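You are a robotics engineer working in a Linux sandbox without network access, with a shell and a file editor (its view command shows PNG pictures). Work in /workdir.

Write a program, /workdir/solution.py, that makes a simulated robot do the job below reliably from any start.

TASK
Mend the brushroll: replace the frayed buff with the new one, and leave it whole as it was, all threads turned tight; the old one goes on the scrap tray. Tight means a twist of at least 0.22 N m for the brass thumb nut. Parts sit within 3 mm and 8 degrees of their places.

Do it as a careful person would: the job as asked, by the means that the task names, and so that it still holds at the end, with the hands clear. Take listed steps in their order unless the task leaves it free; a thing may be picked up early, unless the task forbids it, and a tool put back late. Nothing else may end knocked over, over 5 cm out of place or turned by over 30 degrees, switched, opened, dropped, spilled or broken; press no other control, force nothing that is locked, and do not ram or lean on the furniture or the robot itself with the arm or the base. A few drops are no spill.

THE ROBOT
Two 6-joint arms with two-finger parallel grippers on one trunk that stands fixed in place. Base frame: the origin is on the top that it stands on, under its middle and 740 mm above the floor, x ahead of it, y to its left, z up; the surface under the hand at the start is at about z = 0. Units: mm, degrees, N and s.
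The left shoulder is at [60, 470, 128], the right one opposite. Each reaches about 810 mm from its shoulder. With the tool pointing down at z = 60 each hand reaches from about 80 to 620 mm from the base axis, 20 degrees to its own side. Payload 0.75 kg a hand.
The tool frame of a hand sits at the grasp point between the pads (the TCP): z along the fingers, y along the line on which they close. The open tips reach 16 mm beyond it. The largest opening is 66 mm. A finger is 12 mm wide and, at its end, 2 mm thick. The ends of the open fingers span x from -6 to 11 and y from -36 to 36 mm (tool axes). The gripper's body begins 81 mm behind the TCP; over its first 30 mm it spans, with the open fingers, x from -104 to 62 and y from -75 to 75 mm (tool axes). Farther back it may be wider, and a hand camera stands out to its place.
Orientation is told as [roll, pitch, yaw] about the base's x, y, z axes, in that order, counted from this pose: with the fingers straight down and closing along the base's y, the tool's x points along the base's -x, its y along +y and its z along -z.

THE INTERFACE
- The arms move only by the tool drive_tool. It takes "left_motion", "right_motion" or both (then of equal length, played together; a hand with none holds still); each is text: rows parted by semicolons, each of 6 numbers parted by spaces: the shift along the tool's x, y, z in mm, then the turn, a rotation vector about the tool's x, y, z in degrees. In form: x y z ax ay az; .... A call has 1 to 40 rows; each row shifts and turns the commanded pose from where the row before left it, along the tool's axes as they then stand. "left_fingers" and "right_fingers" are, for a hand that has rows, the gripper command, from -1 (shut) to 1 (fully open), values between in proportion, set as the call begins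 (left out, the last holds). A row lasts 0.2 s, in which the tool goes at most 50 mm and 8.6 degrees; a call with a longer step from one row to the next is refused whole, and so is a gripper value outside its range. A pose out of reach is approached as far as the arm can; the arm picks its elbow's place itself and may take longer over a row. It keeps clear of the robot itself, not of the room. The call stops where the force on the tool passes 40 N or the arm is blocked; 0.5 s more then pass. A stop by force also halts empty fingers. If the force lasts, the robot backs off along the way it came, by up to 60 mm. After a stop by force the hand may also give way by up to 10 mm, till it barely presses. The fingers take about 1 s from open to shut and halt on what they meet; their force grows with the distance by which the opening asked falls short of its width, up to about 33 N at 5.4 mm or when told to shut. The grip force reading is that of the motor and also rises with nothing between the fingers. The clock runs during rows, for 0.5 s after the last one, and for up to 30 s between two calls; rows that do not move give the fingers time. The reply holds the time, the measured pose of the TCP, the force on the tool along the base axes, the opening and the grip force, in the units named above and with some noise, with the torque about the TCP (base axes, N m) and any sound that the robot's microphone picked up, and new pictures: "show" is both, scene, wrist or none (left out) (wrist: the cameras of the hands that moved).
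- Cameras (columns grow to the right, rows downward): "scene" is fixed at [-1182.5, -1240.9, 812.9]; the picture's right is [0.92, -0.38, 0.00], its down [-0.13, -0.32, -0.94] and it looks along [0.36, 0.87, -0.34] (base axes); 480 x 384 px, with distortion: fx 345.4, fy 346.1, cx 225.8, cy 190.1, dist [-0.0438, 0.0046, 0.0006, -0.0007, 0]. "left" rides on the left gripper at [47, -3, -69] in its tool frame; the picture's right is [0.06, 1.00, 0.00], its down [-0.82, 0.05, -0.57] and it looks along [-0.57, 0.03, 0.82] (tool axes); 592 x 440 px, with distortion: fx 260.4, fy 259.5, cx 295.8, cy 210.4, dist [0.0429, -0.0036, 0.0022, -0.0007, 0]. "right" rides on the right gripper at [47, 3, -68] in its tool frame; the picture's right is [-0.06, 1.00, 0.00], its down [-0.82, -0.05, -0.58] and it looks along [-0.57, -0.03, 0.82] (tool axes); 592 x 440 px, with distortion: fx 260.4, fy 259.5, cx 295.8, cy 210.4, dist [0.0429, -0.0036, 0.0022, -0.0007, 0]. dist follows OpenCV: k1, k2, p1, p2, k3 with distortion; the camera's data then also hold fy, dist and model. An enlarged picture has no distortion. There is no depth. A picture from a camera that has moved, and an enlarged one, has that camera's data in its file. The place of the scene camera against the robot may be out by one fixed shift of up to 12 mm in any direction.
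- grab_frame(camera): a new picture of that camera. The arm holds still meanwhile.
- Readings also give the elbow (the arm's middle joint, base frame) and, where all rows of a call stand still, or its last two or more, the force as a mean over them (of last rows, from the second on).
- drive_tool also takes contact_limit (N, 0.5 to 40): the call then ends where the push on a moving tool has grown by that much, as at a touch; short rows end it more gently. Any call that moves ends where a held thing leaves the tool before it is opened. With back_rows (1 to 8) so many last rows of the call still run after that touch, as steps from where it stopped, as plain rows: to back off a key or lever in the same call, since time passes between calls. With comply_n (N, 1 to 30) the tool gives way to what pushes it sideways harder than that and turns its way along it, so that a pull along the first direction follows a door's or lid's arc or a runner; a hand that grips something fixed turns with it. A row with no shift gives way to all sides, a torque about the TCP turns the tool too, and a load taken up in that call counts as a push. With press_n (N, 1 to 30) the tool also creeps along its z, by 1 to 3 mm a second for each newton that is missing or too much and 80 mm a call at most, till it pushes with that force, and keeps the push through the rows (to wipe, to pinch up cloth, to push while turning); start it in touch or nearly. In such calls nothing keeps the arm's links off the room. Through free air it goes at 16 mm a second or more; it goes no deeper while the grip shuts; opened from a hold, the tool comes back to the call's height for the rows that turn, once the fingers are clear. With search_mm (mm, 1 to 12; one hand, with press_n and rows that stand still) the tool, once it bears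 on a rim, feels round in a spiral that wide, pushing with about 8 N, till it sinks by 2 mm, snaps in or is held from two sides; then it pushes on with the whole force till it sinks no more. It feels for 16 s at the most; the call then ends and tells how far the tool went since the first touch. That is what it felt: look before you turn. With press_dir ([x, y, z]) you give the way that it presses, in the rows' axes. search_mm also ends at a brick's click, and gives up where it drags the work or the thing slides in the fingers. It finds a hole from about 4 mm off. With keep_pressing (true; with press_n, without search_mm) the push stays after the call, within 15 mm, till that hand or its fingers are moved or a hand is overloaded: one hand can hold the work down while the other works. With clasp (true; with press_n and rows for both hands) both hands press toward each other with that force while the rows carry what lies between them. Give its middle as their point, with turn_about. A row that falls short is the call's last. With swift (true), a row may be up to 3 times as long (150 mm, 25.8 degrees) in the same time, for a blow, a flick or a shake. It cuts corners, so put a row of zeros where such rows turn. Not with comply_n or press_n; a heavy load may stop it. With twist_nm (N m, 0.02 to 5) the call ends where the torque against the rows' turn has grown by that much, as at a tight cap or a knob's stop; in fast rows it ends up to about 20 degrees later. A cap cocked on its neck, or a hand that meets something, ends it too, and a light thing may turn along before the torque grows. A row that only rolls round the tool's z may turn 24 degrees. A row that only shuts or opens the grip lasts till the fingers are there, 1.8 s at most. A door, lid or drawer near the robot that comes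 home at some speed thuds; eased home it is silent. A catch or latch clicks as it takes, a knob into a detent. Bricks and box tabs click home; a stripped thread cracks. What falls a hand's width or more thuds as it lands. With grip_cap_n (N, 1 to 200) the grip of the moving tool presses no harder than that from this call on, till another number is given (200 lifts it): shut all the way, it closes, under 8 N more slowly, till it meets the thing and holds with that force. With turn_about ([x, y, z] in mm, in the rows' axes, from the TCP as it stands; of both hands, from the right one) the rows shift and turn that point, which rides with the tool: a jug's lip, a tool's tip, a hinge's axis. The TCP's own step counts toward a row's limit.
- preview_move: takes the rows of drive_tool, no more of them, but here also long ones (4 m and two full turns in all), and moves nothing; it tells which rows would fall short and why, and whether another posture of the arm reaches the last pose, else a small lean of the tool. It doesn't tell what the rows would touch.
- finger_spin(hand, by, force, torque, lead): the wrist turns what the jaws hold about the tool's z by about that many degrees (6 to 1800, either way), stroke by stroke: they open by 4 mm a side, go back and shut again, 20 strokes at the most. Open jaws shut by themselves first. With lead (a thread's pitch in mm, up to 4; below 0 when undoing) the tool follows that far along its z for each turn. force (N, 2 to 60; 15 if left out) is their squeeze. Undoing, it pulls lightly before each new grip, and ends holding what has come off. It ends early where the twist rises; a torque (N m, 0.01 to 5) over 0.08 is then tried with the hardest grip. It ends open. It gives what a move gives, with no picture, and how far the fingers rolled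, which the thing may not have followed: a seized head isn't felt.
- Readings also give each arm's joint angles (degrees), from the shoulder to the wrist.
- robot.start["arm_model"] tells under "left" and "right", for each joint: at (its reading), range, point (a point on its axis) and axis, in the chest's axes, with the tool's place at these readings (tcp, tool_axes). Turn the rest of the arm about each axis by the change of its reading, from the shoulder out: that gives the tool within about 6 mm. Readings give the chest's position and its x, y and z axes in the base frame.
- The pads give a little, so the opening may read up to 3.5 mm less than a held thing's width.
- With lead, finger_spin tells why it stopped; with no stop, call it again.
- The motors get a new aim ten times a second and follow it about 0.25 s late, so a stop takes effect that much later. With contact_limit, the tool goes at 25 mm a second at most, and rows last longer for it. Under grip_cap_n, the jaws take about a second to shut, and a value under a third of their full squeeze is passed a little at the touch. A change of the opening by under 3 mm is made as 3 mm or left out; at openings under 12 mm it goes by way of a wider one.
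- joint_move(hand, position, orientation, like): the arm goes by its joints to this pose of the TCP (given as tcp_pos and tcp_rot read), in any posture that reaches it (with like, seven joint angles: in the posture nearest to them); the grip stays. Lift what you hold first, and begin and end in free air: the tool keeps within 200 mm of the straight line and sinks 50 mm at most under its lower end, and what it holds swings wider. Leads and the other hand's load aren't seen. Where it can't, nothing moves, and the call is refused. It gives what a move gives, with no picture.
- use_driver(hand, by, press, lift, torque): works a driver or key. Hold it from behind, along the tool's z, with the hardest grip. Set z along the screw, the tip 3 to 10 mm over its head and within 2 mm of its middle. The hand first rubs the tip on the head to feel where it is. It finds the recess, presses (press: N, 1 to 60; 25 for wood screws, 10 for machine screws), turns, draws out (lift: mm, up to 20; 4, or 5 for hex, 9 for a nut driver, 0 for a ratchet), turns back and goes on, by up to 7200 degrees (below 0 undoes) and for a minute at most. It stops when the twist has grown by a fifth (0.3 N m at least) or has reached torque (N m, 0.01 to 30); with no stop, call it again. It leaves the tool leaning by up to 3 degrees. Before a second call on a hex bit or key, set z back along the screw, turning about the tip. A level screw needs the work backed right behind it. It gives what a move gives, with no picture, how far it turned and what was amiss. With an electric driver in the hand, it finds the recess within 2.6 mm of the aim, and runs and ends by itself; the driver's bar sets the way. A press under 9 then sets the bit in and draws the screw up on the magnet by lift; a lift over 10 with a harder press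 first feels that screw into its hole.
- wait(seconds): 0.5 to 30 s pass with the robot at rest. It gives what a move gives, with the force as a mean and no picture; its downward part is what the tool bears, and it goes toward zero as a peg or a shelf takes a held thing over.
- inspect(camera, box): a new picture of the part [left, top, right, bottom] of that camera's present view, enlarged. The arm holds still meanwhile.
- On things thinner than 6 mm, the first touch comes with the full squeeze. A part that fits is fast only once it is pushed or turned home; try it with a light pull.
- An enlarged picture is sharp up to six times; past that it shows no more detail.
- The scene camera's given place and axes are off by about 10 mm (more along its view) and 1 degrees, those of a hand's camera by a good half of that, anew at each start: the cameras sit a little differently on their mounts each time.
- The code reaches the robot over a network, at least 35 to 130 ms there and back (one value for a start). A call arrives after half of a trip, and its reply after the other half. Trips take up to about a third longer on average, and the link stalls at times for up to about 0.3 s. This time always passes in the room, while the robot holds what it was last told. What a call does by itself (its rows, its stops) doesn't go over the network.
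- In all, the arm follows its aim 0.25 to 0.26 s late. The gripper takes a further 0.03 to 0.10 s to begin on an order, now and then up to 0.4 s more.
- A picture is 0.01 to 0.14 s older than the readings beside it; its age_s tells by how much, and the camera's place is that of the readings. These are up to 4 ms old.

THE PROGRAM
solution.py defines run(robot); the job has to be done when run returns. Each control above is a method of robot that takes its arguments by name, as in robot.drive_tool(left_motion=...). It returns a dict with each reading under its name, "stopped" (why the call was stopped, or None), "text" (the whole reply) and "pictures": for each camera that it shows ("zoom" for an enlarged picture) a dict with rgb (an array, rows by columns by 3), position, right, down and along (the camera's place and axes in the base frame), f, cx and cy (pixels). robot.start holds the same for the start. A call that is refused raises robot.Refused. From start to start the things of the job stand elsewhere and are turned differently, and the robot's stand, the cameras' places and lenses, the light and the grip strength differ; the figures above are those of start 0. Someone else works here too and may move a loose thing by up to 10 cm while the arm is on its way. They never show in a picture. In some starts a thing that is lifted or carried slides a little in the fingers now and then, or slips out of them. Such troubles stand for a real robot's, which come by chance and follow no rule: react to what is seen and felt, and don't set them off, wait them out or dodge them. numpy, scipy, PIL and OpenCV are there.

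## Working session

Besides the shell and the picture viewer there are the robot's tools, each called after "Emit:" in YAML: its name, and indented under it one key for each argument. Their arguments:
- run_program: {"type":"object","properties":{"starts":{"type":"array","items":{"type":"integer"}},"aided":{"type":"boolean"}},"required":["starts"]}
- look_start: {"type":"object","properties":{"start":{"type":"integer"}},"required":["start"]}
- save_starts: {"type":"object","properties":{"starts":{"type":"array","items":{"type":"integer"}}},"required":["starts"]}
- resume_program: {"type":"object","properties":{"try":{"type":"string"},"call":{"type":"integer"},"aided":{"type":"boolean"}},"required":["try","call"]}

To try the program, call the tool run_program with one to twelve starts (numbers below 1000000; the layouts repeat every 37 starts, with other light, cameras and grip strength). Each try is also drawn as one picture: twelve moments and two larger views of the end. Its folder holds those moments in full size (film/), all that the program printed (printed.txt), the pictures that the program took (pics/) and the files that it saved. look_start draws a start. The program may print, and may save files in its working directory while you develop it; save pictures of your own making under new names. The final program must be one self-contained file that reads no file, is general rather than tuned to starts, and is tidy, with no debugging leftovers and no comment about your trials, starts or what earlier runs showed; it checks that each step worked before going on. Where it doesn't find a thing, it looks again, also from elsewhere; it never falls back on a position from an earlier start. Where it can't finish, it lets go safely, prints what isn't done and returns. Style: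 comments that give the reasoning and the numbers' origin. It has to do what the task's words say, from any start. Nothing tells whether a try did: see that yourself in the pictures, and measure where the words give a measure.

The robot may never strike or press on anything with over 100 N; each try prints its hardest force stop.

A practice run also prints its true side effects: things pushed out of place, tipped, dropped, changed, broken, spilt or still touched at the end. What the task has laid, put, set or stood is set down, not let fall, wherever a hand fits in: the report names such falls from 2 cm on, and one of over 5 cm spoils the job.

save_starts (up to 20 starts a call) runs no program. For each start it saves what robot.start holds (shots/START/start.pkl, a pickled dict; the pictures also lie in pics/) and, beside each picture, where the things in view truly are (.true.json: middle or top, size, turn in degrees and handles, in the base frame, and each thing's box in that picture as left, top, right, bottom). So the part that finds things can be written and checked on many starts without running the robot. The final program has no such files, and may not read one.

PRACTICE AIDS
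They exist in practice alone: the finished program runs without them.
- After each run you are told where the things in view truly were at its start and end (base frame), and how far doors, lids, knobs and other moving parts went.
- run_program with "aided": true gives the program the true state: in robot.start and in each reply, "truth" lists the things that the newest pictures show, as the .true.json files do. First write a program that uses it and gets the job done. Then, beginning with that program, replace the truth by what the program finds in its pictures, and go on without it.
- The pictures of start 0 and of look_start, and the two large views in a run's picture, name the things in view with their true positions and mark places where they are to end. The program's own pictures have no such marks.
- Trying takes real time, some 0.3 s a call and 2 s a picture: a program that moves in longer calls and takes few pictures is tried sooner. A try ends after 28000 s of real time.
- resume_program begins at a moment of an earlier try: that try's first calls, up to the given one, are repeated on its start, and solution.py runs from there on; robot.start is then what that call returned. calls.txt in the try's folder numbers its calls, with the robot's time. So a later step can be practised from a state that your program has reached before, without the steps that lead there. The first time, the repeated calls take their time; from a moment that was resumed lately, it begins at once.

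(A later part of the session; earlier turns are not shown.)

Emit:
run_program:
  starts: [202,203,205,210,226,227,228,229,230,232,235,250]
  aided: true

```text
start 202: the program ran to its end; ended at 893 s after 551 calls; force stops 0; side effects: none; picture: runs/050_start202/film.png
truly, at the start (base frame, mm): brushroll stand middle [165.0, -13.0, 65.0], turned -89.0 degrees; black bristle ring middle [165.0, -13.0, 40.0], turned -89.0 degrees; black bristle ring middle [165.0, -13.0, 58.0], turned -89.0 degrees; tan bristle ring middle [165.0, -13.0, 94.0], turned -89.0 degrees; clamping flange middle [165.0, -13.0, 109.0], turned -89.0 degrees; brass thumb nut middle [165.0, -13.0, 124.0], turned -89.0 degrees; frayed buff middle [165.0, -13.0, 76.0], turned -89.0 degrees; scrap tray middle [256.0, -266.0, 12.0], turned -179.0 degrees; forest cut-out middle [381.0, 366.0, 58.0], turned -89.0 degrees; fir cut-out middle [295.0, 394.0, 59.0], turned -89.0 degrees; forest scene leaflet middle [545.0, 570.0, 133.0], turned -89.0 degrees; flameless candle middle [392.0, 536.0, 23.0], turned -89.0 degrees; slotted scene base middle [261.0, 563.0, 15.0], turned -89.0 degrees; gift box leaflet middle [567.0, -375.0, 133.0], turned 91.0 degrees; shortbread middle [374.0, -535.0, 10.0], turned -4.0 degrees; brushroll leaflet middle [541.0, 96.0, 133.0], turned -87.0 degrees
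truly, at the end (base frame, mm): brushroll stand middle [165.0, -13.0, 65.0], turned -89.0 degrees; black bristle ring middle [165.0, -13.0, 40.0], turned -89.0 degrees; black bristle ring middle [165.0, -13.0, 58.0], turned -89.0 degrees; buff middle [165.0, -13.0, 76.0], turned -179.0 degrees; tan bristle ring middle [165.0, -13.0, 94.0], turned -90.0 degrees; clamping flange middle [165.0, -13.0, 109.0], turned -90.0 degrees; brass thumb nut middle [165.0, -13.0, 124.0], turned -77.0 degrees; frayed buff middle [260.0, -266.0, 13.0], turned -134.0 degrees; scrap tray middle [259.0, -269.0, 12.0], turned -179.0 degrees; fir cut-out middle [295.0, 394.0, 59.0], turned -89.0 degrees; forest cut-out middle [381.0, 366.0, 58.0], turned -89.0 degrees; slotted scene base middle [261.0, 563.0, 15.0], turned -89.0 degrees; shortbread middle [374.0, -535.0, 10.0], turned -4.0 degrees; flameless candle middle [392.0, 536.0, 23.0], turned -89.0 degrees; gift box leaflet middle [567.0, -375.0, 133.0], turned 91.0 degrees; forest scene leaflet middle [545.0, 570.0, 133.0], turned -89.0 degrees
Looking again: the hand felt its load go.
Looking again: the tan ring has been moved.
Looking again: the thumb nut does not go on the stud.
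The thumb nut was tightened to 0.38 N m.
The brushroll has its new buff, the nut is tight, and the frayed buff is on the scrap tray.

start 203: the program ran to its end; ended at 839 s after 518 calls; force stops 0; side effects: none; picture: runs/050_start203/film.png
truly, at the start (base frame, mm): brushroll stand middle [312.0, -8.0, 65.0], turned -90.0 degrees; black bristle ring middle [312.0, -8.0, 40.0], turned -90.0 degrees; black bristle ring middle [312.0, -8.0, 58.0], turned -90.0 degrees; buff middle [232.0, 113.0, 9.0], turned -45.0 degrees; tan bristle ring middle [312.0, -8.0, 94.0], turned -90.0 degrees; clamping flange middle [312.0, -8.0, 109.0], turned -90.0 degrees; brass thumb nut middle [312.0, -8.0, 124.0], turned -90.0 degrees; frayed buff middle [312.0, -8.0, 76.0], turned -90.0 degrees; scrap tray middle [220.0, -248.0, 12.0], turned -177.0 degrees; brushroll leaflet middle [505.0, 70.0, 133.0], turned -88.0 degrees; moose cut-out middle [211.0, 339.0, 41.0], turned -89.0 degrees; forest cut-out middle [381.0, 365.0, 58.0], turned -89.0 degrees; fir cut-out middle [295.0, 393.0, 59.0], turned -89.0 degrees; gift box leaflet middle [569.0, -375.0, 133.0], turned 91.0 degrees
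truly, at the end (base frame, mm): brushroll stand middle [312.0, -8.0, 65.0], turned -90.0 degrees; black bristle ring middle [312.0, -8.0, 40.0], turned -90.0 degrees; black bristle ring middle [312.0, -8.0, 58.0], turned -90.0 degrees; buff middle [312.0, -8.0, 76.0], turned 0.0 degrees; tan bristle ring middle [313.0, -8.0, 94.0], turned -1.0 degrees; clamping flange middle [312.0, -9.0, 109.0], turned -91.0 degrees; brass thumb nut middle [312.0, -8.0, 124.0], turned -59.0 degrees; frayed buff middle [220.0, -247.0, 13.0], turned -126.0 degrees; scrap tray middle [220.0, -248.0, 12.0], turned -177.0 degrees; moose cut-out middle [211.0, 339.0, 41.0], turned -89.0 degrees; forest cut-out middle [381.0, 365.0, 58.0], turned -89.0 degrees; slotted scene base middle [261.0, 562.0, 15.0], turned -89.0 degrees; shortbread middle [377.0, -535.0, 10.0], turned -3.0 degrees; gift box leaflet middle [569.0, -375.0, 133.0], turned 91.0 degrees; forest scene leaflet middle [544.0, 570.0, 133.0], turned -89.0 degrees
Looking again: the new buff does not go down the spindle.
The thumb nut was tightened to 0.47 N m.
The brushroll has its new buff, the nut is tight, and the frayed buff is on the scrap tray.

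start 205: the program ran to its end; ended at 1310 s after 637 calls; force stops 0; side effects: none; picture: runs/050_start205/film.png
truly, at the start (base frame, mm): brushroll stand middle [194.0, -34.0, 65.0], turned -16.0 degrees; black bristle ring middle [194.0, -34.0, 40.0], turned -16.0 degrees; black bristle ring middle [194.0, -34.0, 58.0], turned -16.0 degrees; buff middle [202.0, 27.0, 10.0], turned -40.0 degrees; tan bristle ring middle [194.0, -34.0, 94.0], turned -16.0 degrees; clamping flange middle [194.0, -34.0, 109.0], turned -16.0 degrees; frayed buff middle [194.0, -34.0, 76.0], turned -16.0 degrees; scrap tray middle [303.0, -287.0, 12.0], turned 128.0 degrees; gift box leaflet middle [568.0, -374.0, 133.0], turned 88.0 degrees; shortbread middle [367.0, -524.0, 10.0], turned -6.0 degrees; brushroll leaflet middle [549.0, 108.0, 133.0], turned -86.0 degrees; moose cut-out middle [247.0, 357.0, 41.0], turned -92.0 degrees; green gift box right side middle [704.0, -251.0, 2.0], turned to 0.0 degrees (shut 90.0, open 0.0); forest cut-out middle [418.0, 375.0, 58.0], turned -92.0 degrees; fir cut-out middle [334.0, 408.0, 59.0], turned -92.0 degrees
truly, at the end (base frame, mm): brushroll stand middle [196.0, -10.0, 65.0], turned -15.0 degrees; black bristle ring middle [196.0, -10.0, 40.0], turned -15.0 degrees; black bristle ring middle [196.0, -10.0, 58.0], turned -15.0 degrees; buff middle [196.0, -10.0, 76.0], turned 164.0 degrees; tan bristle ring middle [196.0, -10.0, 94.0], turned -16.0 degrees; clamping flange middle [196.0, -10.0, 109.0], turned -14.0 degrees; brass thumb nut middle [196.0, -10.0, 124.0], turned -21.0 degrees; frayed buff middle [306.0, -287.0, 13.0], turned -54.0 degrees; scrap tray middle [302.0, -286.0, 12.0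], turned 128.0 degrees; moose cut-out middle [247.0, 357.0, 41.0], turned -92.0 degrees; fir cut-out middle [334.0, 408.0, 59.0], turned -92.0 degrees; forest cut-out middle [418.0, 375.0, 58.0], turned -92.0 degrees; shortbread middle [367.0, -524.0, 10.0], turned -6.0 degrees; slotted scene base middle [308.0, 578.0, 15.0], turned -92.0 degrees; flameless candle middle [437.0, 545.0, 23.0], turned -92.0 degrees; gift box leaflet middle [568.0, -374.0, 133.0], turned 88.0 degrees
truly, parts that move: green gift box right side turns from 90 (shut) to 0 (open) degrees: 0 at the start, 0 to 0 on the way, 0 at the end
Looking again: the hand felt its load go.
Looking again: the hand felt its load go.
The thumb nut was tightened to 0.48 N m.
The brushroll has its new buff, the nut is tight, and the frayed buff is on the scrap tray.

start 210: the program ran to its end; ended at 799 s after 509 calls; force stops 0; side effects: none; picture: runs/050_start210/film.png
truly, at the start (base frame, mm): brushroll stand middle [188.0, -37.0, 65.0], turned -99.0 degrees; black bristle ring middle [188.0, -37.0, 40.0], turned -99.0 degrees; black bristle ring middle [188.0, -37.0, 58.0], turned -99.0 degrees; buff middle [226.0, 80.0, 9.0], turned -58.0 degrees; tan bristle ring middle [188.0, -37.0, 94.0], turned -99.0 degrees; clamping flange middle [188.0, -37.0, 109.0], turned -99.0 degrees; brass thumb nut middle [188.0, -37.0, 124.0], turned -99.0 degrees; frayed buff middle [188.0, -37.0, 76.0], turned -99.0 degrees; scrap tray middle [86.0, -196.0, 12.0], turned -40.0 degrees; fir cut-out middle [328.0, 354.0, 59.0], turned -95.0 degrees; flameless candle middle [440.0, 484.0, 23.0], turned -95.0 degrees; forest scene leaflet middle [596.0, 500.0, 133.0], turned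 -95.0 degrees; forest cut-out middle [410.0, 316.0, 58.0], turned -95.0 degrees; slotted scene base middle [313.0, 526.0, 15.0], turned -95.0 degrees; gift box leaflet middle [510.0, -441.0, 133.0], turned 85.0 degrees; shortbread middle [300.0, -578.0, 10.0], turned -10.0 degrees
truly, at the end (base frame, mm): brushroll stand middle [187.0, -37.0, 65.0], turned -99.0 degrees; black bristle ring middle [188.0, -38.0, 40.0], turned -100.0 degrees; black bristle ring middle [188.0, -38.0, 58.0], turned -100.0 degrees; buff middle [187.0, -37.0, 76.0], turned 173.0 degrees; tan bristle ring middle [187.0, -37.0, 94.0], turned -97.0 degrees; clamping flange middle [187.0, -38.0, 109.0], turned -97.0 degrees; brass thumb nut middle [187.0, -37.0, 124.0], turned -81.0 degrees; frayed buff middle [85.0, -197.0, 13.0], turned -95.0 degrees; scrap tray middle [83.0, -196.0, 12.0], turned -40.0 degrees; fir cut-out middle [328.0, 354.0, 59.0], turned -95.0 degrees; forest cut-out middle [410.0, 316.0, 58.0], turned -95.0 degrees; slotted scene base middle [313.0, 526.0, 15.0], turned -95.0 degrees; shortbread middle [300.0, -578.0, 10.0], turned -10.0 degrees; gift box leaflet middle [510.0, -441.0, 133.0], turned 85.0 degrees; forest scene leaflet middle [596.0, 500.0, 133.0], turned -95.0 degrees
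Looking again: the hand felt its load go.
Looking again: the thumb nut does not go on the stud.
The thumb nut was tightened to 0.51 N m.
The brushroll has its new buff, the nut is tight, and the frayed buff is on the scrap tray.

start 226: the program ran to its end; ended at 603 s after 388 calls; force stops 17, the hardest at 58 N; side effects: none; picture: runs/050_start226/film.png
truly, at the start (base frame, mm): brushroll stand middle [193.0, -90.0, 65.0], turned -89.0 degrees; black bristle ring middle [193.0, -90.0, 40.0], turned -89.0 degrees; black bristle ring middle [193.0, -90.0, 58.0], turned -89.0 degrees; buff middle [159.0, 35.0, 9.0], turned -81.0 degrees; tan bristle ring middle [193.0, -90.0, 94.0], turned -89.0 degrees; frayed buff middle [193.0, -90.0, 76.0], turned -89.0 degrees; scrap tray middle [367.0, -98.0, 12.0], turned -93.0 degrees; fir cut-out middle [259.0, 457.0, 59.0], turned -87.0 degrees; forest cut-out middle [346.0, 432.0, 58.0], turned -87.0 degrees; shortbread middle [371.0, -468.0, 10.0], turned -2.0 degrees; flameless candle middle [351.0, 603.0, 23.0], turned -87.0 degrees; forest scene leaflet middle [503.0, 641.0, 133.0], turned -87.0 degrees; slotted scene base middle [220.0, 625.0, 15.0], turned -87.0 degrees; gift box leaflet middle [558.0, -302.0, 133.0], turned 93.0 degrees; brushroll leaflet middle [543.0, 200.0, 133.0], turned -83.0 degrees
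truly, at the end (base frame, mm): brushroll stand middle [194.0, -89.0, 65.0], turned -89.0 degrees; black bristle ring middle [194.0, -89.0, 40.0], turned -89.0 degrees; black bristle ring middle [194.0, -89.0, 58.0], turned -89.0 degrees; buff middle [194.0, -89.0, 76.0], turned -89.0 degrees; tan bristle ring middle [309.0, 18.0, 9.0], turned -96.0 degrees; clamping flange middle [278.0, -229.0, 6.0], turned -112.0 degrees; brass thumb nut middle [176.0, -250.0, 10.0], turned -74.0 degrees; frayed buff middle [370.0, -97.0, 13.0], turned -89.0 degrees; scrap tray middle [367.0, -98.0, 12.0], turned -93.0 degrees; fir cut-out middle [259.0, 457.0, 59.0], turned -87.0 degrees; forest cut-out middle [346.0, 432.0, 58.0], turned -87.0 degrees; shortbread middle [371.0, -468.0, 10.0], turned -2.0 degrees; slotted scene base middle [220.0, 625.0, 15.0], turned -87.0 degrees; flameless candle middle [351.0, 603.0, 23.0], turned -87.0 degrees; gift box leaflet middle [558.0, -302.0, 133.0], turned 93.0 degrees; brushroll leaflet middle [543.0, 200.0, 133.0], turned -83.0 degrees
truly, parts that move: green gift box right front ear turns from 90 (shut) to 0 (open) degrees: -0 at the start, -0 to -0 on the way, -0 at the end
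Looking again: the hand felt its load go.
Looking again: the hand felt its load go.
Looking again: the right arm was stopped on its way.
Looking again: the right arm was stopped on its way.
Looking again: the right arm was stopped on its way.
Looking again: the right arm was stopped on its way.
Looking again: the right arm was stopped on its way.
Looking again: the right arm was stopped on its way.
Looking again: the right arm was stopped on its way.
Looking again: the right arm was stopped on its way.
Looking again: the right arm was stopped on its way.
Looking again: the right arm was stopped on its way.
Looking again: the right arm was stopped on its way.
Looking again: the right arm was stopped on its way.
Looking again: the right arm was stopped on its way.
Looking again: the right arm was stopped on its way.
Looking again: the right arm was stopped on its way.
Looking again: the right arm was stopped on its way.
Looking again: the right arm was stopped on its way.
Looking again: the right arm was stopped on its way.
Stopped: the new buff could not be put on the spindle. Not done: new buff on the spindle, tan ring on the spindle, flange on the spindle, thumb nut on the spindle.

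start 227: the program ran to its end; ended at 714 s after 477 calls; force stops 0; side effects: none; picture: runs/050_start227/film.png
truly, at the start (base frame, mm): brushroll stand middle [155.0, 127.0, 65.0], turned -108.0 degrees; black bristle ring middle [155.0, 127.0, 40.0], turned -108.0 degrees; black bristle ring middle [155.0, 127.0, 58.0], turned -108.0 degrees; buff middle [248.0, 161.0, 9.0], turned -61.0 degrees; tan bristle ring middle [155.0, 127.0, 94.0], turned -108.0 degrees; brass thumb nut middle [155.0, 127.0, 124.0], turned -108.0 degrees; frayed buff middle [155.0, 127.0, 76.0], turned -108.0 degrees; scrap tray middle [230.0, -74.0, 12.0], turned 136.0 degrees; fir cut-out middle [290.0, 471.0, 59.0], turned -86.0 degrees; forest cut-out middle [377.0, 447.0, 58.0], turned -86.0 degrees; shortbread middle [414.0, -453.0, 10.0], turned -1.0 degrees; flameless candle middle [380.0, 617.0, 23.0], turned -86.0 degrees; slotted scene base middle [248.0, 638.0, 15.0], turned -86.0 degrees; brushroll leaflet middle [541.0, 206.0, 133.0], turned -91.0 degrees; forest scene leaflet middle [531.0, 658.0, 133.0], turned -86.0 degrees; gift box leaflet middle [599.0, -284.0, 133.0], turned 94.0 degrees
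truly, at the end (base frame, mm): brushroll stand middle [155.0, 127.0, 65.0], turned -108.0 degrees; black bristle ring middle [155.0, 127.0, 40.0], turned -108.0 degrees; black bristle ring middle [155.0, 127.0, 58.0], turned -108.0 degrees; buff middle [155.0, 127.0, 76.0], turned -108.0 degrees; tan bristle ring middle [155.0, 127.0, 94.0], turned -108.0 degrees; clamping flange middle [155.0, 127.0, 109.0], turned -109.0 degrees; brass thumb nut middle [155.0, 127.0, 124.0], turned -112.0 degrees; frayed buff middle [229.0, -74.0, 13.0], turned -73.0 degrees; scrap tray middle [230.0, -74.0, 12.0], turned 136.0 degrees; fir cut-out middle [290.0, 471.0, 59.0], turned -86.0 degrees; forest cut-out middle [377.0, 447.0, 58.0], turned -86.0 degrees; shortbread middle [414.0, -453.0, 10.0], turned -1.0 degrees; slotted scene base middle [248.0, 638.0, 15.0], turned -86.0 degrees; flameless candle middle [380.0, 617.0, 23.0], turned -86.0 degrees; brushroll leaflet middle [541.0, 206.0, 133.0], turned -91.0 degrees; gift box leaflet middle [599.0, -284.0, 133.0], turned 94.0 degrees
truly, parts that move: green gift box right front ear turns from 90 (shut) to 0 (open) degrees: -0 at the start, -0 to -0 on the way, -0 at the end
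Looking again: the hand felt its load go.
The thumb nut was tightened to 0.55 N m.
The brushroll has its new buff, the nut is tight, and the frayed buff is on the scrap tray.

start 228: the program ran to its end; ended at 738 s after 474 calls; force stops 0; side effects: none; picture: runs/050_start228/film.png
truly, at the start (base frame, mm): brushroll stand middle [296.0, 63.0, 65.0], turned -71.0 degrees; black bristle ring middle [296.0, 63.0, 40.0], turned -71.0 degrees; black bristle ring middle [296.0, 63.0, 58.0], turned -71.0 degrees; buff middle [382.0, 187.0, 9.0], turned -89.0 degrees; tan bristle ring middle [296.0, 63.0, 94.0], turned -71.0 degrees; clamping flange middle [296.0, 63.0, 109.0], turned -71.0 degrees; brass thumb nut middle [296.0, 63.0, 124.0], turned -71.0 degrees; frayed buff middle [296.0, 63.0, 76.0], turned -71.0 degrees; scrap tray middle [220.0, -286.0, 12.0], turned -144.0 degrees; brushroll leaflet middle [532.0, 173.0, 133.0], turned -86.0 degrees; moose cut-out middle [203.0, 410.0, 41.0], turned -86.0 degrees; gift box leaflet middle [591.0, -288.0, 133.0], turned 94.0 degrees; forest cut-out middle [371.0, 444.0, 58.0], turned -86.0 degrees; fir cut-out middle [284.0, 468.0, 59.0], turned -86.0 degrees; shortbread middle [406.0, -456.0, 10.0], turned -1.0 degrees
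truly, at the end (base frame, mm): brushroll stand middle [295.0, 63.0, 65.0], turned -72.0 degrees; black bristle ring middle [295.0, 63.0, 40.0], turned -72.0 degrees; black bristle ring middle [295.0, 63.0, 58.0], turned -72.0 degrees; buff middle [295.0, 63.0, 76.0], turned 18.0 degrees; tan bristle ring middle [295.0, 64.0, 94.0], turned -72.0 degrees; clamping flange middle [295.0, 64.0, 109.0], turned -72.0 degrees; brass thumb nut middle [295.0, 63.0, 124.0], turned -64.0 degrees; frayed buff middle [220.0, -284.0, 13.0], turned -132.0 degrees; scrap tray middle [222.0, -287.0, 12.0], turned -144.0 degrees; moose cut-out middle [203.0, 410.0, 41.0], turned -86.0 degrees; fir cut-out middle [284.0, 468.0, 59.0], turned -86.0 degrees; forest cut-out middle [371.0, 444.0, 58.0], turned -86.0 degrees; shortbread middle [406.0, -456.0, 10.0], turned -1.0 degrees; slotted scene base middle [242.0, 635.0, 15.0], turned -86.0 degrees; flameless candle middle [374.0, 614.0, 23.0], turned -86.0 degrees; brushroll leaflet middle [532.0, 173.0, 133.0], turned -86.0 degrees
The thumb nut was tightened to 0.45 N m.
The brushroll has its new buff, the nut is tight, and the frayed buff is on the scrap tray.

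start 229: the program ran to its end; ended at 737 s after 475 calls; force stops 0; side effects: none; picture: runs/050_start229/film.png
truly, at the start (base frame, mm): brushroll stand middle [298.0, -68.0, 65.0], turned -46.0 degrees; black bristle ring middle [298.0, -68.0, 40.0], turned -46.0 degrees; black bristle ring middle [298.0, -68.0, 58.0], turned -46.0 degrees; buff middle [360.0, 33.0, 9.0], turned -75.0 degrees; tan bristle ring middle [298.0, -68.0, 94.0], turned -46.0 degrees; clamping flange middle [298.0, -68.0, 109.0], turned -46.0 degrees; brass thumb nut middle [298.0, -68.0, 124.0], turned -46.0 degrees; frayed buff middle [298.0, -68.0, 76.0], turned -46.0 degrees; scrap tray middle [76.0, -182.0, 12.0], turned 148.0 degrees; fir cut-out middle [354.0, 360.0, 59.0], turned -95.0 degrees; flameless candle middle [467.0, 490.0, 23.0], turned -95.0 degrees; slotted scene base middle [340.0, 532.0, 15.0], turned -95.0 degrees; forest cut-out middle [436.0, 322.0, 58.0], turned -95.0 degrees; forest scene leaflet middle [623.0, 506.0, 133.0], turned -95.0 degrees; moose cut-out middle [265.0, 316.0, 41.0], turned -95.0 degrees; gift box leaflet middle [535.0, -435.0, 133.0], turned 85.0 degrees
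truly, at the end (base frame, mm): brushroll stand middle [298.0, -68.0, 65.0], turned -46.0 degrees; black bristle ring middle [298.0, -68.0, 40.0], turned -46.0 degrees; black bristle ring middle [298.0, -68.0, 58.0], turned -46.0 degrees; buff middle [298.0, -68.0, 76.0], turned 135.0 degrees; tan bristle ring middle [298.0, -69.0, 94.0], turned -46.0 degrees; clamping flange middle [298.0, -69.0, 109.0], turned -46.0 degrees; brass thumb nut middle [298.0, -68.0, 124.0], turned -35.0 degrees; frayed buff middle [78.0, -179.0, 13.0], turned -3.0 degrees; scrap tray middle [73.0, -182.0, 12.0], turned 147.0 degrees; moose cut-out middle [265.0, 316.0, 41.0], turned -95.0 degrees; forest cut-out middle [436.0, 322.0, 58.0], turned -95.0 degrees; slotted scene base middle [340.0, 532.0, 15.0], turned -95.0 degrees; shortbread middle [325.0, -571.0, 10.0], turned -10.0 degrees; gift box leaflet middle [535.0, -435.0, 133.0], turned 85.0 degrees
The thumb nut was tightened to 0.45 N m.
The brushroll has its new buff, the nut is tight, and the frayed buff is on the scrap tray.

start 230: the program ran to its end; ended at 787 s after 509 calls; force stops 0; side effects: none; picture: runs/050_start230/film.png
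truly, at the start (base frame, mm): brushroll stand middle [261.0, 62.0, 65.0], turned -11.0 degrees; black bristle ring middle [261.0, 62.0, 40.0], turned -11.0 degrees; black bristle ring middle [261.0, 62.0, 58.0], turned -11.0 degrees; buff middle [170.0, 107.0, 9.0], turned -38.0 degrees; tan bristle ring middle [261.0, 62.0, 94.0], turned -11.0 degrees; clamping flange middle [261.0, 62.0, 109.0], turned -11.0 degrees; brass thumb nut middle [261.0, 62.0, 124.0], turned -11.0 degrees; frayed buff middle [261.0, 62.0, 76.0], turned -11.0 degrees; scrap tray middle [242.0, -286.0, 12.0], turned -176.0 degrees; brushroll leaflet middle [522.0, 124.0, 133.0], turned -88.0 degrees; moose cut-out middle [230.0, 405.0, 41.0], turned -92.0 degrees; gift box leaflet middle [543.0, -330.0, 133.0], turned 88.0 degrees; fir cut-out middle [317.0, 454.0, 59.0], turned -92.0 degrees; forest cut-out middle [401.0, 421.0, 58.0], turned -92.0 degrees
truly, at the end (base frame, mm): brushroll stand middle [261.0, 61.0, 65.0], turned -11.0 degrees; black bristle ring middle [261.0, 61.0, 40.0], turned -11.0 degrees; black bristle ring middle [261.0, 61.0, 58.0], turned -11.0 degrees; buff middle [261.0, 61.0, 76.0], turned 79.0 degrees; tan bristle ring middle [261.0, 61.0, 94.0], turned -11.0 degrees; clamping flange middle [261.0, 61.0, 109.0], turned -10.0 degrees; brass thumb nut middle [261.0, 61.0, 124.0], turned -10.0 degrees; frayed buff middle [244.0, -285.0, 13.0], turned 47.0 degrees; scrap tray middle [241.0, -284.0, 12.0], turned -176.0 degrees; moose cut-out middle [230.0, 405.0, 41.0], turned -92.0 degrees; fir cut-out middle [317.0, 454.0, 59.0], turned -92.0 degrees; forest cut-out middle [401.0, 421.0, 58.0], turned -92.0 degrees; shortbread middle [341.0, -477.0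, 10.0], turned -7.0 degrees; slotted scene base middle [293.0, 625.0, 15.0], turned -92.0 degrees; gift box leaflet middle [543.0, -330.0, 133.0], turned 88.0 degrees; flameless candle middle [422.0, 590.0, 23.0], turned -92.0 degrees
Looking again: the hand felt its load go.
The thumb nut was tightened to 0.38 N m.
The brushroll has its new buff, the nut is tight, and the frayed buff is on the scrap tray.

start 232: the program ran to its end; ended at 797 s after 496 calls; force stops 0; side effects: none; picture: runs/050_start232/film.png
truly, at the start (base frame, mm): brushroll stand middle [213.0, 170.0, 65.0], turned -162.0 degrees; black bristle ring middle [213.0, 170.0, 40.0], turned -162.0 degrees; black bristle ring middle [213.0, 170.0, 58.0], turned -162.0 degrees; buff middle [350.0, 143.0, 9.0], turned -110.0 degrees; tan bristle ring middle [213.0, 170.0, 94.0], turned -162.0 degrees; clamping flange middle [213.0, 170.0, 109.0], turned -162.0 degrees; brass thumb nut middle [213.0, 170.0, 124.0], turned -162.0 degrees; frayed buff middle [213.0, 170.0, 76.0], turned -162.0 degrees; scrap tray middle [202.0, -94.0, 12.0], turned 54.0 degrees; fir cut-out middle [340.0, 455.0, 59.0], turned -96.0 degrees; moose cut-out middle [250.0, 412.0, 41.0], turned -96.0 degrees; shortbread middle [294.0, -476.0, 10.0], turned -11.0 degrees; forest cut-out middle [421.0, 415.0, 58.0], turned -96.0 degrees; gift box leaflet middle [506.0, -344.0, 133.0], turned 84.0 degrees; slotted scene base middle [330.0, 627.0, 15.0], turned -96.0 degrees; flameless candle middle [455.0, 582.0, 23.0], turned -96.0 degrees
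truly, at the end (base frame, mm): brushroll stand middle [212.0, 170.0, 65.0], turned -163.0 degrees; black bristle ring middle [211.0, 170.0, 40.0], turned -163.0 degrees; black bristle ring middle [211.0, 170.0, 58.0], turned -163.0 degrees; buff middle [212.0, 170.0, 76.0], turned -73.0 degrees; tan bristle ring middle [212.0, 170.0, 94.0], turned -162.0 degrees; clamping flange middle [212.0, 170.0, 109.0], turned -162.0 degrees; brass thumb nut middle [212.0, 170.0, 124.0], turned -154.0 degrees; frayed buff middle [200.0, -92.0, 13.0], turned 158.0 degrees; scrap tray middle [202.0, -94.0, 12.0], turned 54.0 degrees; moose cut-out middle [250.0, 412.0, 41.0], turned -96.0 degrees; fir cut-out middle [340.0, 455.0, 59.0], turned -96.0 degrees; shortbread middle [294.0, -476.0, 10.0], turned -11.0 degrees; forest cut-out middle [421.0, 415.0, 58.0], turned -96.0 degrees; gift box leaflet middle [506.0, -344.0, 133.0], turned 84.0 degrees; slotted scene base middle [330.0, 627.0, 15.0], turned -96.0 degrees; flameless candle middle [455.0, 582.0, 23.0], turned -96.0 degrees
Looking again: the flange has been moved.
The thumb nut was tightened to 0.51 N m.
The brushroll has its new buff, the nut is tight, and the frayed buff is on the scrap tray.

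start 235: the program ran to its end; ended at 752 s after 458 calls; force stops 0; side effects: none; picture: runs/050_start235/film.png
truly, at the start (base frame, mm): brushroll stand middle [184.0, -39.0, 65.0], turned -87.0 degrees; black bristle ring middle [184.0, -39.0, 40.0], turned -87.0 degrees; black bristle ring middle [184.0, -39.0, 58.0], turned -87.0 degrees; buff middle [192.0, 118.0, 9.0], turned -41.0 degrees; tan bristle ring middle [184.0, -39.0, 94.0], turned -87.0 degrees; clamping flange middle [184.0, -39.0, 109.0], turned -87.0 degrees; brass thumb nut middle [184.0, -39.0, 124.0], turned -87.0 degrees; frayed buff middle [184.0, -39.0, 76.0], turned -87.0 degrees; scrap tray middle [356.0, 113.0, 12.0], turned 0.0 degrees; brushroll leaflet middle [563.0, 123.0, 133.0], turned -89.0 degrees; gift box leaflet middle [568.0, -322.0, 133.0], turned 91.0 degrees; moose cut-out middle [222.0, 397.0, 41.0], turned -89.0 degrees; forest cut-out middle [392.0, 421.0, 58.0], turned -89.0 degrees; fir cut-out middle [306.0, 450.0, 59.0], turned -89.0 degrees; shortbread middle [374.0, -479.0, 10.0], turned -4.0 degrees
truly, at the end (base frame, mm): brushroll stand middle [184.0, -39.0, 65.0], turned -87.0 degrees; black bristle ring middle [184.0, -39.0, 40.0], turned -87.0 degrees; black bristle ring middle [184.0, -39.0, 58.0], turned -87.0 degrees; buff middle [184.0, -38.0, 76.0], turned -87.0 degrees; tan bristle ring middle [183.0, -39.0, 94.0], turned -86.0 degrees; clamping flange middle [184.0, -39.0, 109.0], turned -86.0 degrees; brass thumb nut middle [184.0, -39.0, 124.0], turned -79.0 degrees; frayed buff middle [359.0, 111.0, 13.0], turned -81.0 degrees; scrap tray middle [356.0, 113.0, 12.0], turned 0.0 degrees; moose cut-out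 middle [222.0, 397.0, 41.0], turned -89.0 degrees; fir cut-out middle [306.0, 450.0, 59.0], turned -89.0 degrees; forest cut-out middle [392.0, 421.0, 58.0], turned -89.0 degrees; shortbread middle [374.0, -479.0, 10.0], turned -4.0 degrees; slotted scene base middle [275.0, 620.0, 15.0], turned -89.0 degrees; flameless candle middle [405.0, 591.0, 23.0], turned -89.0 degrees; gift box leaflet middle [568.0, -322.0, 133.0], turned 91.0 degrees
The thumb nut was tightened to 0.41 N m.
The brushroll has its new buff, the nut is tight, and the frayed buff is on the scrap tray.

start 250: the program ran to its end; ended at 888 s after 495 calls; force stops 0; side effects: none; picture: runs/050_start250/film.png
truly, at the start (base frame, mm): brushroll stand middle [236.0, -24.0, 65.0], turned -88.0 degrees; black bristle ring middle [236.0, -24.0, 40.0], turned -88.0 degrees; black bristle ring middle [236.0, -24.0, 58.0], turned -88.0 degrees; buff middle [194.0, 81.0, 9.0], turned -58.0 degrees; tan bristle ring middle [236.0, -24.0, 94.0], turned -88.0 degrees; clamping flange middle [236.0, -24.0, 109.0], turned -88.0 degrees; brass thumb nut middle [236.0, -24.0, 124.0], turned -88.0 degrees; frayed buff middle [236.0, -24.0, 76.0], turned -88.0 degrees; scrap tray middle [147.0, -217.0, 12.0], turned 170.0 degrees; brushroll leaflet middle [505.0, 89.0, 133.0], turned -100.0 degrees; gift box leaflet middle [501.0, -362.0, 133.0], turned 86.0 degrees; shortbread middle [294.0, -502.0, 10.0], turned -9.0 degrees; moose cut-out middle [215.0, 384.0, 41.0], turned -94.0 degrees; forest cut-out middle [386.0, 394.0, 58.0], turned -94.0 degrees; green gift box right front ear middle [650.0, -143.0, 2.0], turned to -0.0 degrees (shut 90.0, open 0.0)
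truly, at the end (base frame, mm): brushroll stand middle [236.0, -24.0, 65.0], turned -88.0 degrees; black bristle ring middle [236.0, -24.0, 40.0], turned -89.0 degrees; black bristle ring middle [236.0, -24.0, 58.0], turned -89.0 degrees; buff middle [236.0, -24.0, 76.0], turned -88.0 degrees; tan bristle ring middle [236.0, -24.0, 94.0], turned -178.0 degrees; clamping flange middle [236.0, -24.0, 109.0], turned -88.0 degrees; brass thumb nut middle [236.0, -24.0, 124.0], turned -86.0 degrees; frayed buff middle [147.0, -214.0, 13.0], turned -110.0 degrees; scrap tray middle [147.0, -217.0, 12.0], turned 170.0 degrees; moose cut-out middle [215.0, 384.0, 41.0], turned -94.0 degrees; fir cut-out middle [304.0, 430.0, 59.0], turned -94.0 degrees; forest cut-out middle [386.0, 394.0, 58.0], turned -94.0 degrees; shortbread middle [294.0, -502.0, 10.0], turned -9.0 degrees; gift box leaflet middle [501.0, -362.0, 133.0], turned 86.0 degrees; slotted scene base middle [286.0, 602.0, 15.0], turned -94.0 degrees; flameless candle middle [414.0, 562.0, 23.0], turned -94.0 degrees
truly, parts that move: green gift box right front ear turns from 90 (shut) to 0 (open) degrees: -0 at the start, -0 to -0 on the way, -0 at the end
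Looking again: the tan ring has been moved.
The thumb nut was tightened to 0.46 N m.
The brushroll has its new buff, the nut is tight, and the frayed buff is on the scrap tray.
```

```bash
cd /workdir && ls && ls runs/050_start226 && cat lg && grep -n "STOPPED\|MISHAP" runs/050_start226/log.txt | head -60
```

```text
a1.py
a2.py
build.py
bursts.py
c_arm_old.py
dbg.py
devlib.py
dv.py
e.py
e1.py
e10.py
e11.py
e12.py
e13.py
e14.py
e15.py
e16.py
e17.py
e18.py
e19.py
e2.py
e20.py
e21.py
e22.py
e23.py
e24.py
e25.py
e26.py
e27.py
e28.py
e29.py
e3.py
e30.py
e4.py
e5.py
e6.py
e7.py
e8.py
e9.py
elib.py
final_1.py
g1.py
hz.py
kin.py
lg
lib0.py
lib1.py
m.py
m1.png
m2.png
mh
mont.py
mz.py
off.py
offcal.py
p.py
p1.py
p2.py
p3.py
pics
rl
rounds.py
rp.py
runs
rv.py
sfm.py
shots
show.py
solution.py
src
src_v1
src_v2
src_v3
src_v4
src_v5
src_v6
src_v7
start0
stops.py
sub.py
summ.py
t1.py
t10.py
t11.py
t12.py
t13.py
t14.py
t15.py
t16.py
t17.py
t18.py
t19.py
t2.py
t3.py
t4.py
t5.py
t6.py
t7.py
t8.py
t9.py
calls.txt
film
film.png
log.txt
pics
printed.txt
replies.pkl
solution.py
v001.pkl
v002.pkl
v003.pkl
v004.pkl
v005.pkl
v006.pkl
v007.pkl
v008.pkl
v009.pkl
v010.pkl
v011.pkl
v012.pkl
v013.pkl
v014.pkl
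v015.pkl
v016.pkl
v017.pkl
v018.pkl
v019.pkl
v020.pkl
v021.pkl
v022.pkl
v023.pkl
v024.pkl
v025.pkl
v026.pkl
v027.pkl
v028.pkl
v029.pkl
v030.pkl
v031.pkl
v032.pkl
v033.pkl
v034.pkl
v035.pkl
v036.pkl
v037.pkl
v038.pkl
v039.pkl
v040.pkl
v041.pkl
v042.pkl
v043.pkl
v044.pkl
v045.pkl
v046.pkl
v047.pkl
v048.pkl
v049.pkl
v050.pkl
v051.pkl
v052.pkl
v053.pkl
v054.pkl
v055.pkl
v056.pkl
v057.pkl
v058.pkl
v059.pkl
v060.pkl
v061.pkl
v062.pkl
v063.pkl
v064.pkl
#!/bin/bash
# lg rundir [regex-to-drop]
grep -v "${2:-TRUE\|glide\|stroke}" /workdir/runs/$1/log.txt | sed 's/ lag \[[^]]*\]//; s/\(settled [0-9]* \[[^]]*\]\).*/\1/; s/  */ /g' | cut -c1-150
258:STOPPED c272 t=428 r [194.3 -90.2 114.6] [0.5 -0.2 88.5] F [-0.2 0.4 1.3] Tz 0.24 w 50.8 4.2 lag [0.0 0.0 0.0 0.0 0.0 0.0] stopped in row 4 (right hand): the held thing left the tool; the commanded pose is now the measured one 
259:MISHAP the hand felt its load go
304:STOPPED c298 t=454 r [194.5 -89.7 116.6] [1.0 -0.7 95.2] F [-0.4 -0.9 0.1] Tz -0.02 w 51.2 0.6 lag [0.0 0.0 0.0 0.0 0.0 0.0] stopped in row 2 (right hand): the held thing left the tool; the commanded pose is now the measured one 
305:MISHAP the hand felt its load go
311:STOPPED c301 t=457 r [194.8 -90.7 172.9] [1.4 0.2 95.3] F [0.7 1.0 -2.6] Tz 0.06 w 36.8 0.0 lag [0.0 0.0 0.0 0.0 0.0 0.0] stopped in row 3 (right hand): the held thing left the tool; the commanded pose is now the measured one 
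312:MISHAP the right arm was stopped on its way
318:STOPPED c321 t=498 r [192.7 -91.2 145.1] [-0.7 -2.3 89.9] F [0.7 0.7 1.7] Tz 0.0 w 0.0 20.7 lag [0.0 0.0 0.0 0.0 0.0 0.0] stopped in row 2 (right hand): the force on the tool passed its limit at 52 N (the readings are from after the stop); the commanded pose is now the measured one 
319:MISHAP the right arm was stopped on its way
321:STOPPED c325 t=504 r [193.7 -89.3 145.2] [-0.9 -2.4 89.6] F [0.5 1.0 2.0] Tz -0.01 w 0.0 22.0 lag [0.0 0.0 0.0 0.0 0.0 0.0] stopped in row 2 (right hand): the force on the tool passed its limit at 51 N (the readings are from after the stop); the commanded pose is now the measured one 
322:MISHAP the right arm was stopped on its way
324:STOPPED c329 t=511 r [193.0 -90.3 145.0] [-0.8 -2.4 89.6] F [0.8 1.1 2.0] Tz 0.02 w 0.0 20.9 lag [0.0 0.0 0.0 0.0 0.0 0.0] stopped in row 2 (right hand): the force on the tool passed its limit at 44 N (the readings are from after the stop); the commanded pose is now the measured one 
325:MISHAP the right arm was stopped on its way
327:STOPPED c333 t=517 r [193.4 -89.3 145.4] [-0.7 -2.4 89.4] F [-0.5 2.1 1.8] Tz -0.01 w 0.0 21.2 lag [0.0 0.0 0.0 0.0 0.0 0.0] stopped in row 2 (right hand): the force on the tool passed its limit at 56 N (the readings are from after the stop); the commanded pose is now the measured one 
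328:MISHAP the right arm was stopped on its way
330:STOPPED c337 t=523 r [193.5 -90.1 145.1] [-0.8 -2.3 89.4] F [0.4 -0.1 2.3] Tz 0.01 w 0.0 20.3 lag [0.0 0.0 0.0 0.0 0.0 0.0] stopped in row 2 (right hand): the force on the tool passed its limit at 43 N (the readings are from after the stop); the commanded pose is now the measured one 
331:MISHAP the right arm was stopped on its way
333:STOPPED c341 t=529 r [193.3 -90.2 145.2] [-0.8 -2.4 89.5] F [-0.6 0.8 2.1] Tz 0.05 w 0.0 21.2 lag [0.0 0.0 0.0 0.0 0.0 0.0] stopped in row 2 (right hand): the force on the tool passed its limit at 46 N (the readings are from after the stop); the commanded pose is now the measured one 
334:MISHAP the right arm was stopped on its way
336:STOPPED c345 t=535 r [193.5 -89.0 145.2] [-0.7 -2.2 89.1] F [0.3 0.7 1.6] Tz 0.02 w 0.0 21.5 lag [0.0 0.0 0.0 0.0 0.0 0.0] stopped in row 2 (right hand): the force on the tool passed its limit at 58 N (the readings are from after the stop); the commanded pose is now the measured one 
337:MISHAP the right arm was stopped on its way
339:STOPPED c349 t=541 r [193.5 -89.2 145.1] [-0.7 -2.4 89.1] F [-0.2 1.5 2.7] Tz -0.03 w 0.0 21.3 lag [0.0 0.0 0.0 0.0 0.0 0.0] stopped in row 2 (right hand): the force on the tool passed its limit at 53 N (the readings are from after the stop); the commanded pose is now the measured one 
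340:MISHAP the right arm was stopped on its way
343:STOPPED c353 t=547 r [193.8 -89.1 145.2] [-0.8 -2.4 89.5] F [-0.2 1.8 1.8] Tz 0.01 w 0.0 22.0 lag [0.0 0.0 0.0 0.0 0.0 0.0] stopped in row 2 (right hand): the force on the tool passed its limit at 50 N (the readings are from after the stop); the commanded pose is now the measured one 
344:MISHAP the right arm was stopped on its way
346:STOPPED c357 t=553 r [194.2 -88.8 145.3] [-0.9 -2.4 90.7] F [-0.4 0.9 1.9] Tz -0.01 w 0.0 21.1 lag [0.0 0.0 0.0 0.0 0.0 0.0] stopped in row 2 (right hand): the force on the tool passed its limit at 43 N (the readings are from after the stop); the commanded pose is now the measured one 
347:MISHAP the right arm was stopped on its way
349:STOPPED c361 t=560 r [193.6 -90.7 145.2] [-0.9 -2.5 89.3] F [0.2 0.1 2.3] Tz 0.01 w 0.0 21.4 lag [0.0 0.0 0.0 0.0 0.0 0.0] stopped in row 2 (right hand): the force on the tool passed its limit at 47 N (the readings are from after the stop); the commanded pose is now the measured one 
350:MISHAP the right arm was stopped on its way
352:STOPPED c365 t=566 r [193.4 -90.7 145.1] [-0.8 -2.4 89.5] F [0.3 0.5 2.7] Tz 0.02 w 0.0 21.2 lag [0.0 0.0 0.0 0.0 0.0 0.0] stopped in row 2 (right hand): the force on the tool passed its limit at 44 N (the readings are from after the stop); the commanded pose is now the measured one 
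353:MISHAP the right arm was stopped on its way
355:STOPPED c369 t=572 r [193.2 -90.2 145.0] [-0.8 -2.5 89.8] F [-0.7 1.4 2.3] Tz 0.01 w 0.0 20.9 lag [0.0 0.0 0.0 0.0 0.0 0.0] stopped in row 2 (right hand): the force on the tool passed its limit at 45 N (the readings are from after the stop); the commanded pose is now the measured one 
356:MISHAP the right arm was stopped on its way
359:STOPPED c373 t=578 r [193.7 -89.6 145.2] [-0.8 -2.5 89.1] F [-0.1 1.5 1.8] Tz 0.01 w 0.0 21.1 lag [0.0 0.0 0.0 0.0 0.0 0.0] stopped in row 2 (right hand): the force on the tool passed its limit at 45 N (the readings are from after the stop); the commanded pose is now the measured one 
360:MISHAP the right arm was stopped on its way
362:STOPPED c377 t=584 r [193.6 -89.5 145.0] [-0.6 -2.2 89.6] F [-2.0 -6.4 19.6] Tz 0.04 w 0.0 20.2 lag [0.0 0.0 0.0 0.0 0.0 0.0] stopped in row 2 (right hand): the force on the tool passed its limit at 56 N (the readings are from after the stop); the commanded pose is now the measured one 
363:MISHAP the right arm was stopped on its way
365:STOPPED c381 t=590 r [194.3 -90.2 145.0] [-1.0 -2.3 90.6] F [-0.1 1.0 2.2] Tz -0.05 w 0.0 20.8 lag [0.0 0.0 0.0 0.0 0.0 0.0] stopped in row 2 (right hand): the force on the tool passed its limit at 45 N (the readings are from after the stop); the commanded pose is now the measured one 
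366:MISHAP the right arm was stopped on its way
369:STOPPED c385 t=596 r [194.4 -88.6 145.2] [-0.8 -2.4 89.1] F [0.0 0.5 2.8] Tz 0.03 w 0.0 20.2 lag [0.0 0.0 0.0 0.0 0.0 0.0] stopped in row 2 (right hand): the force on the tool passed its limit at 54 N (the readings are from after the stop); the commanded pose is now the measured one 
370:MISHAP the right arm was stopped on its way
```

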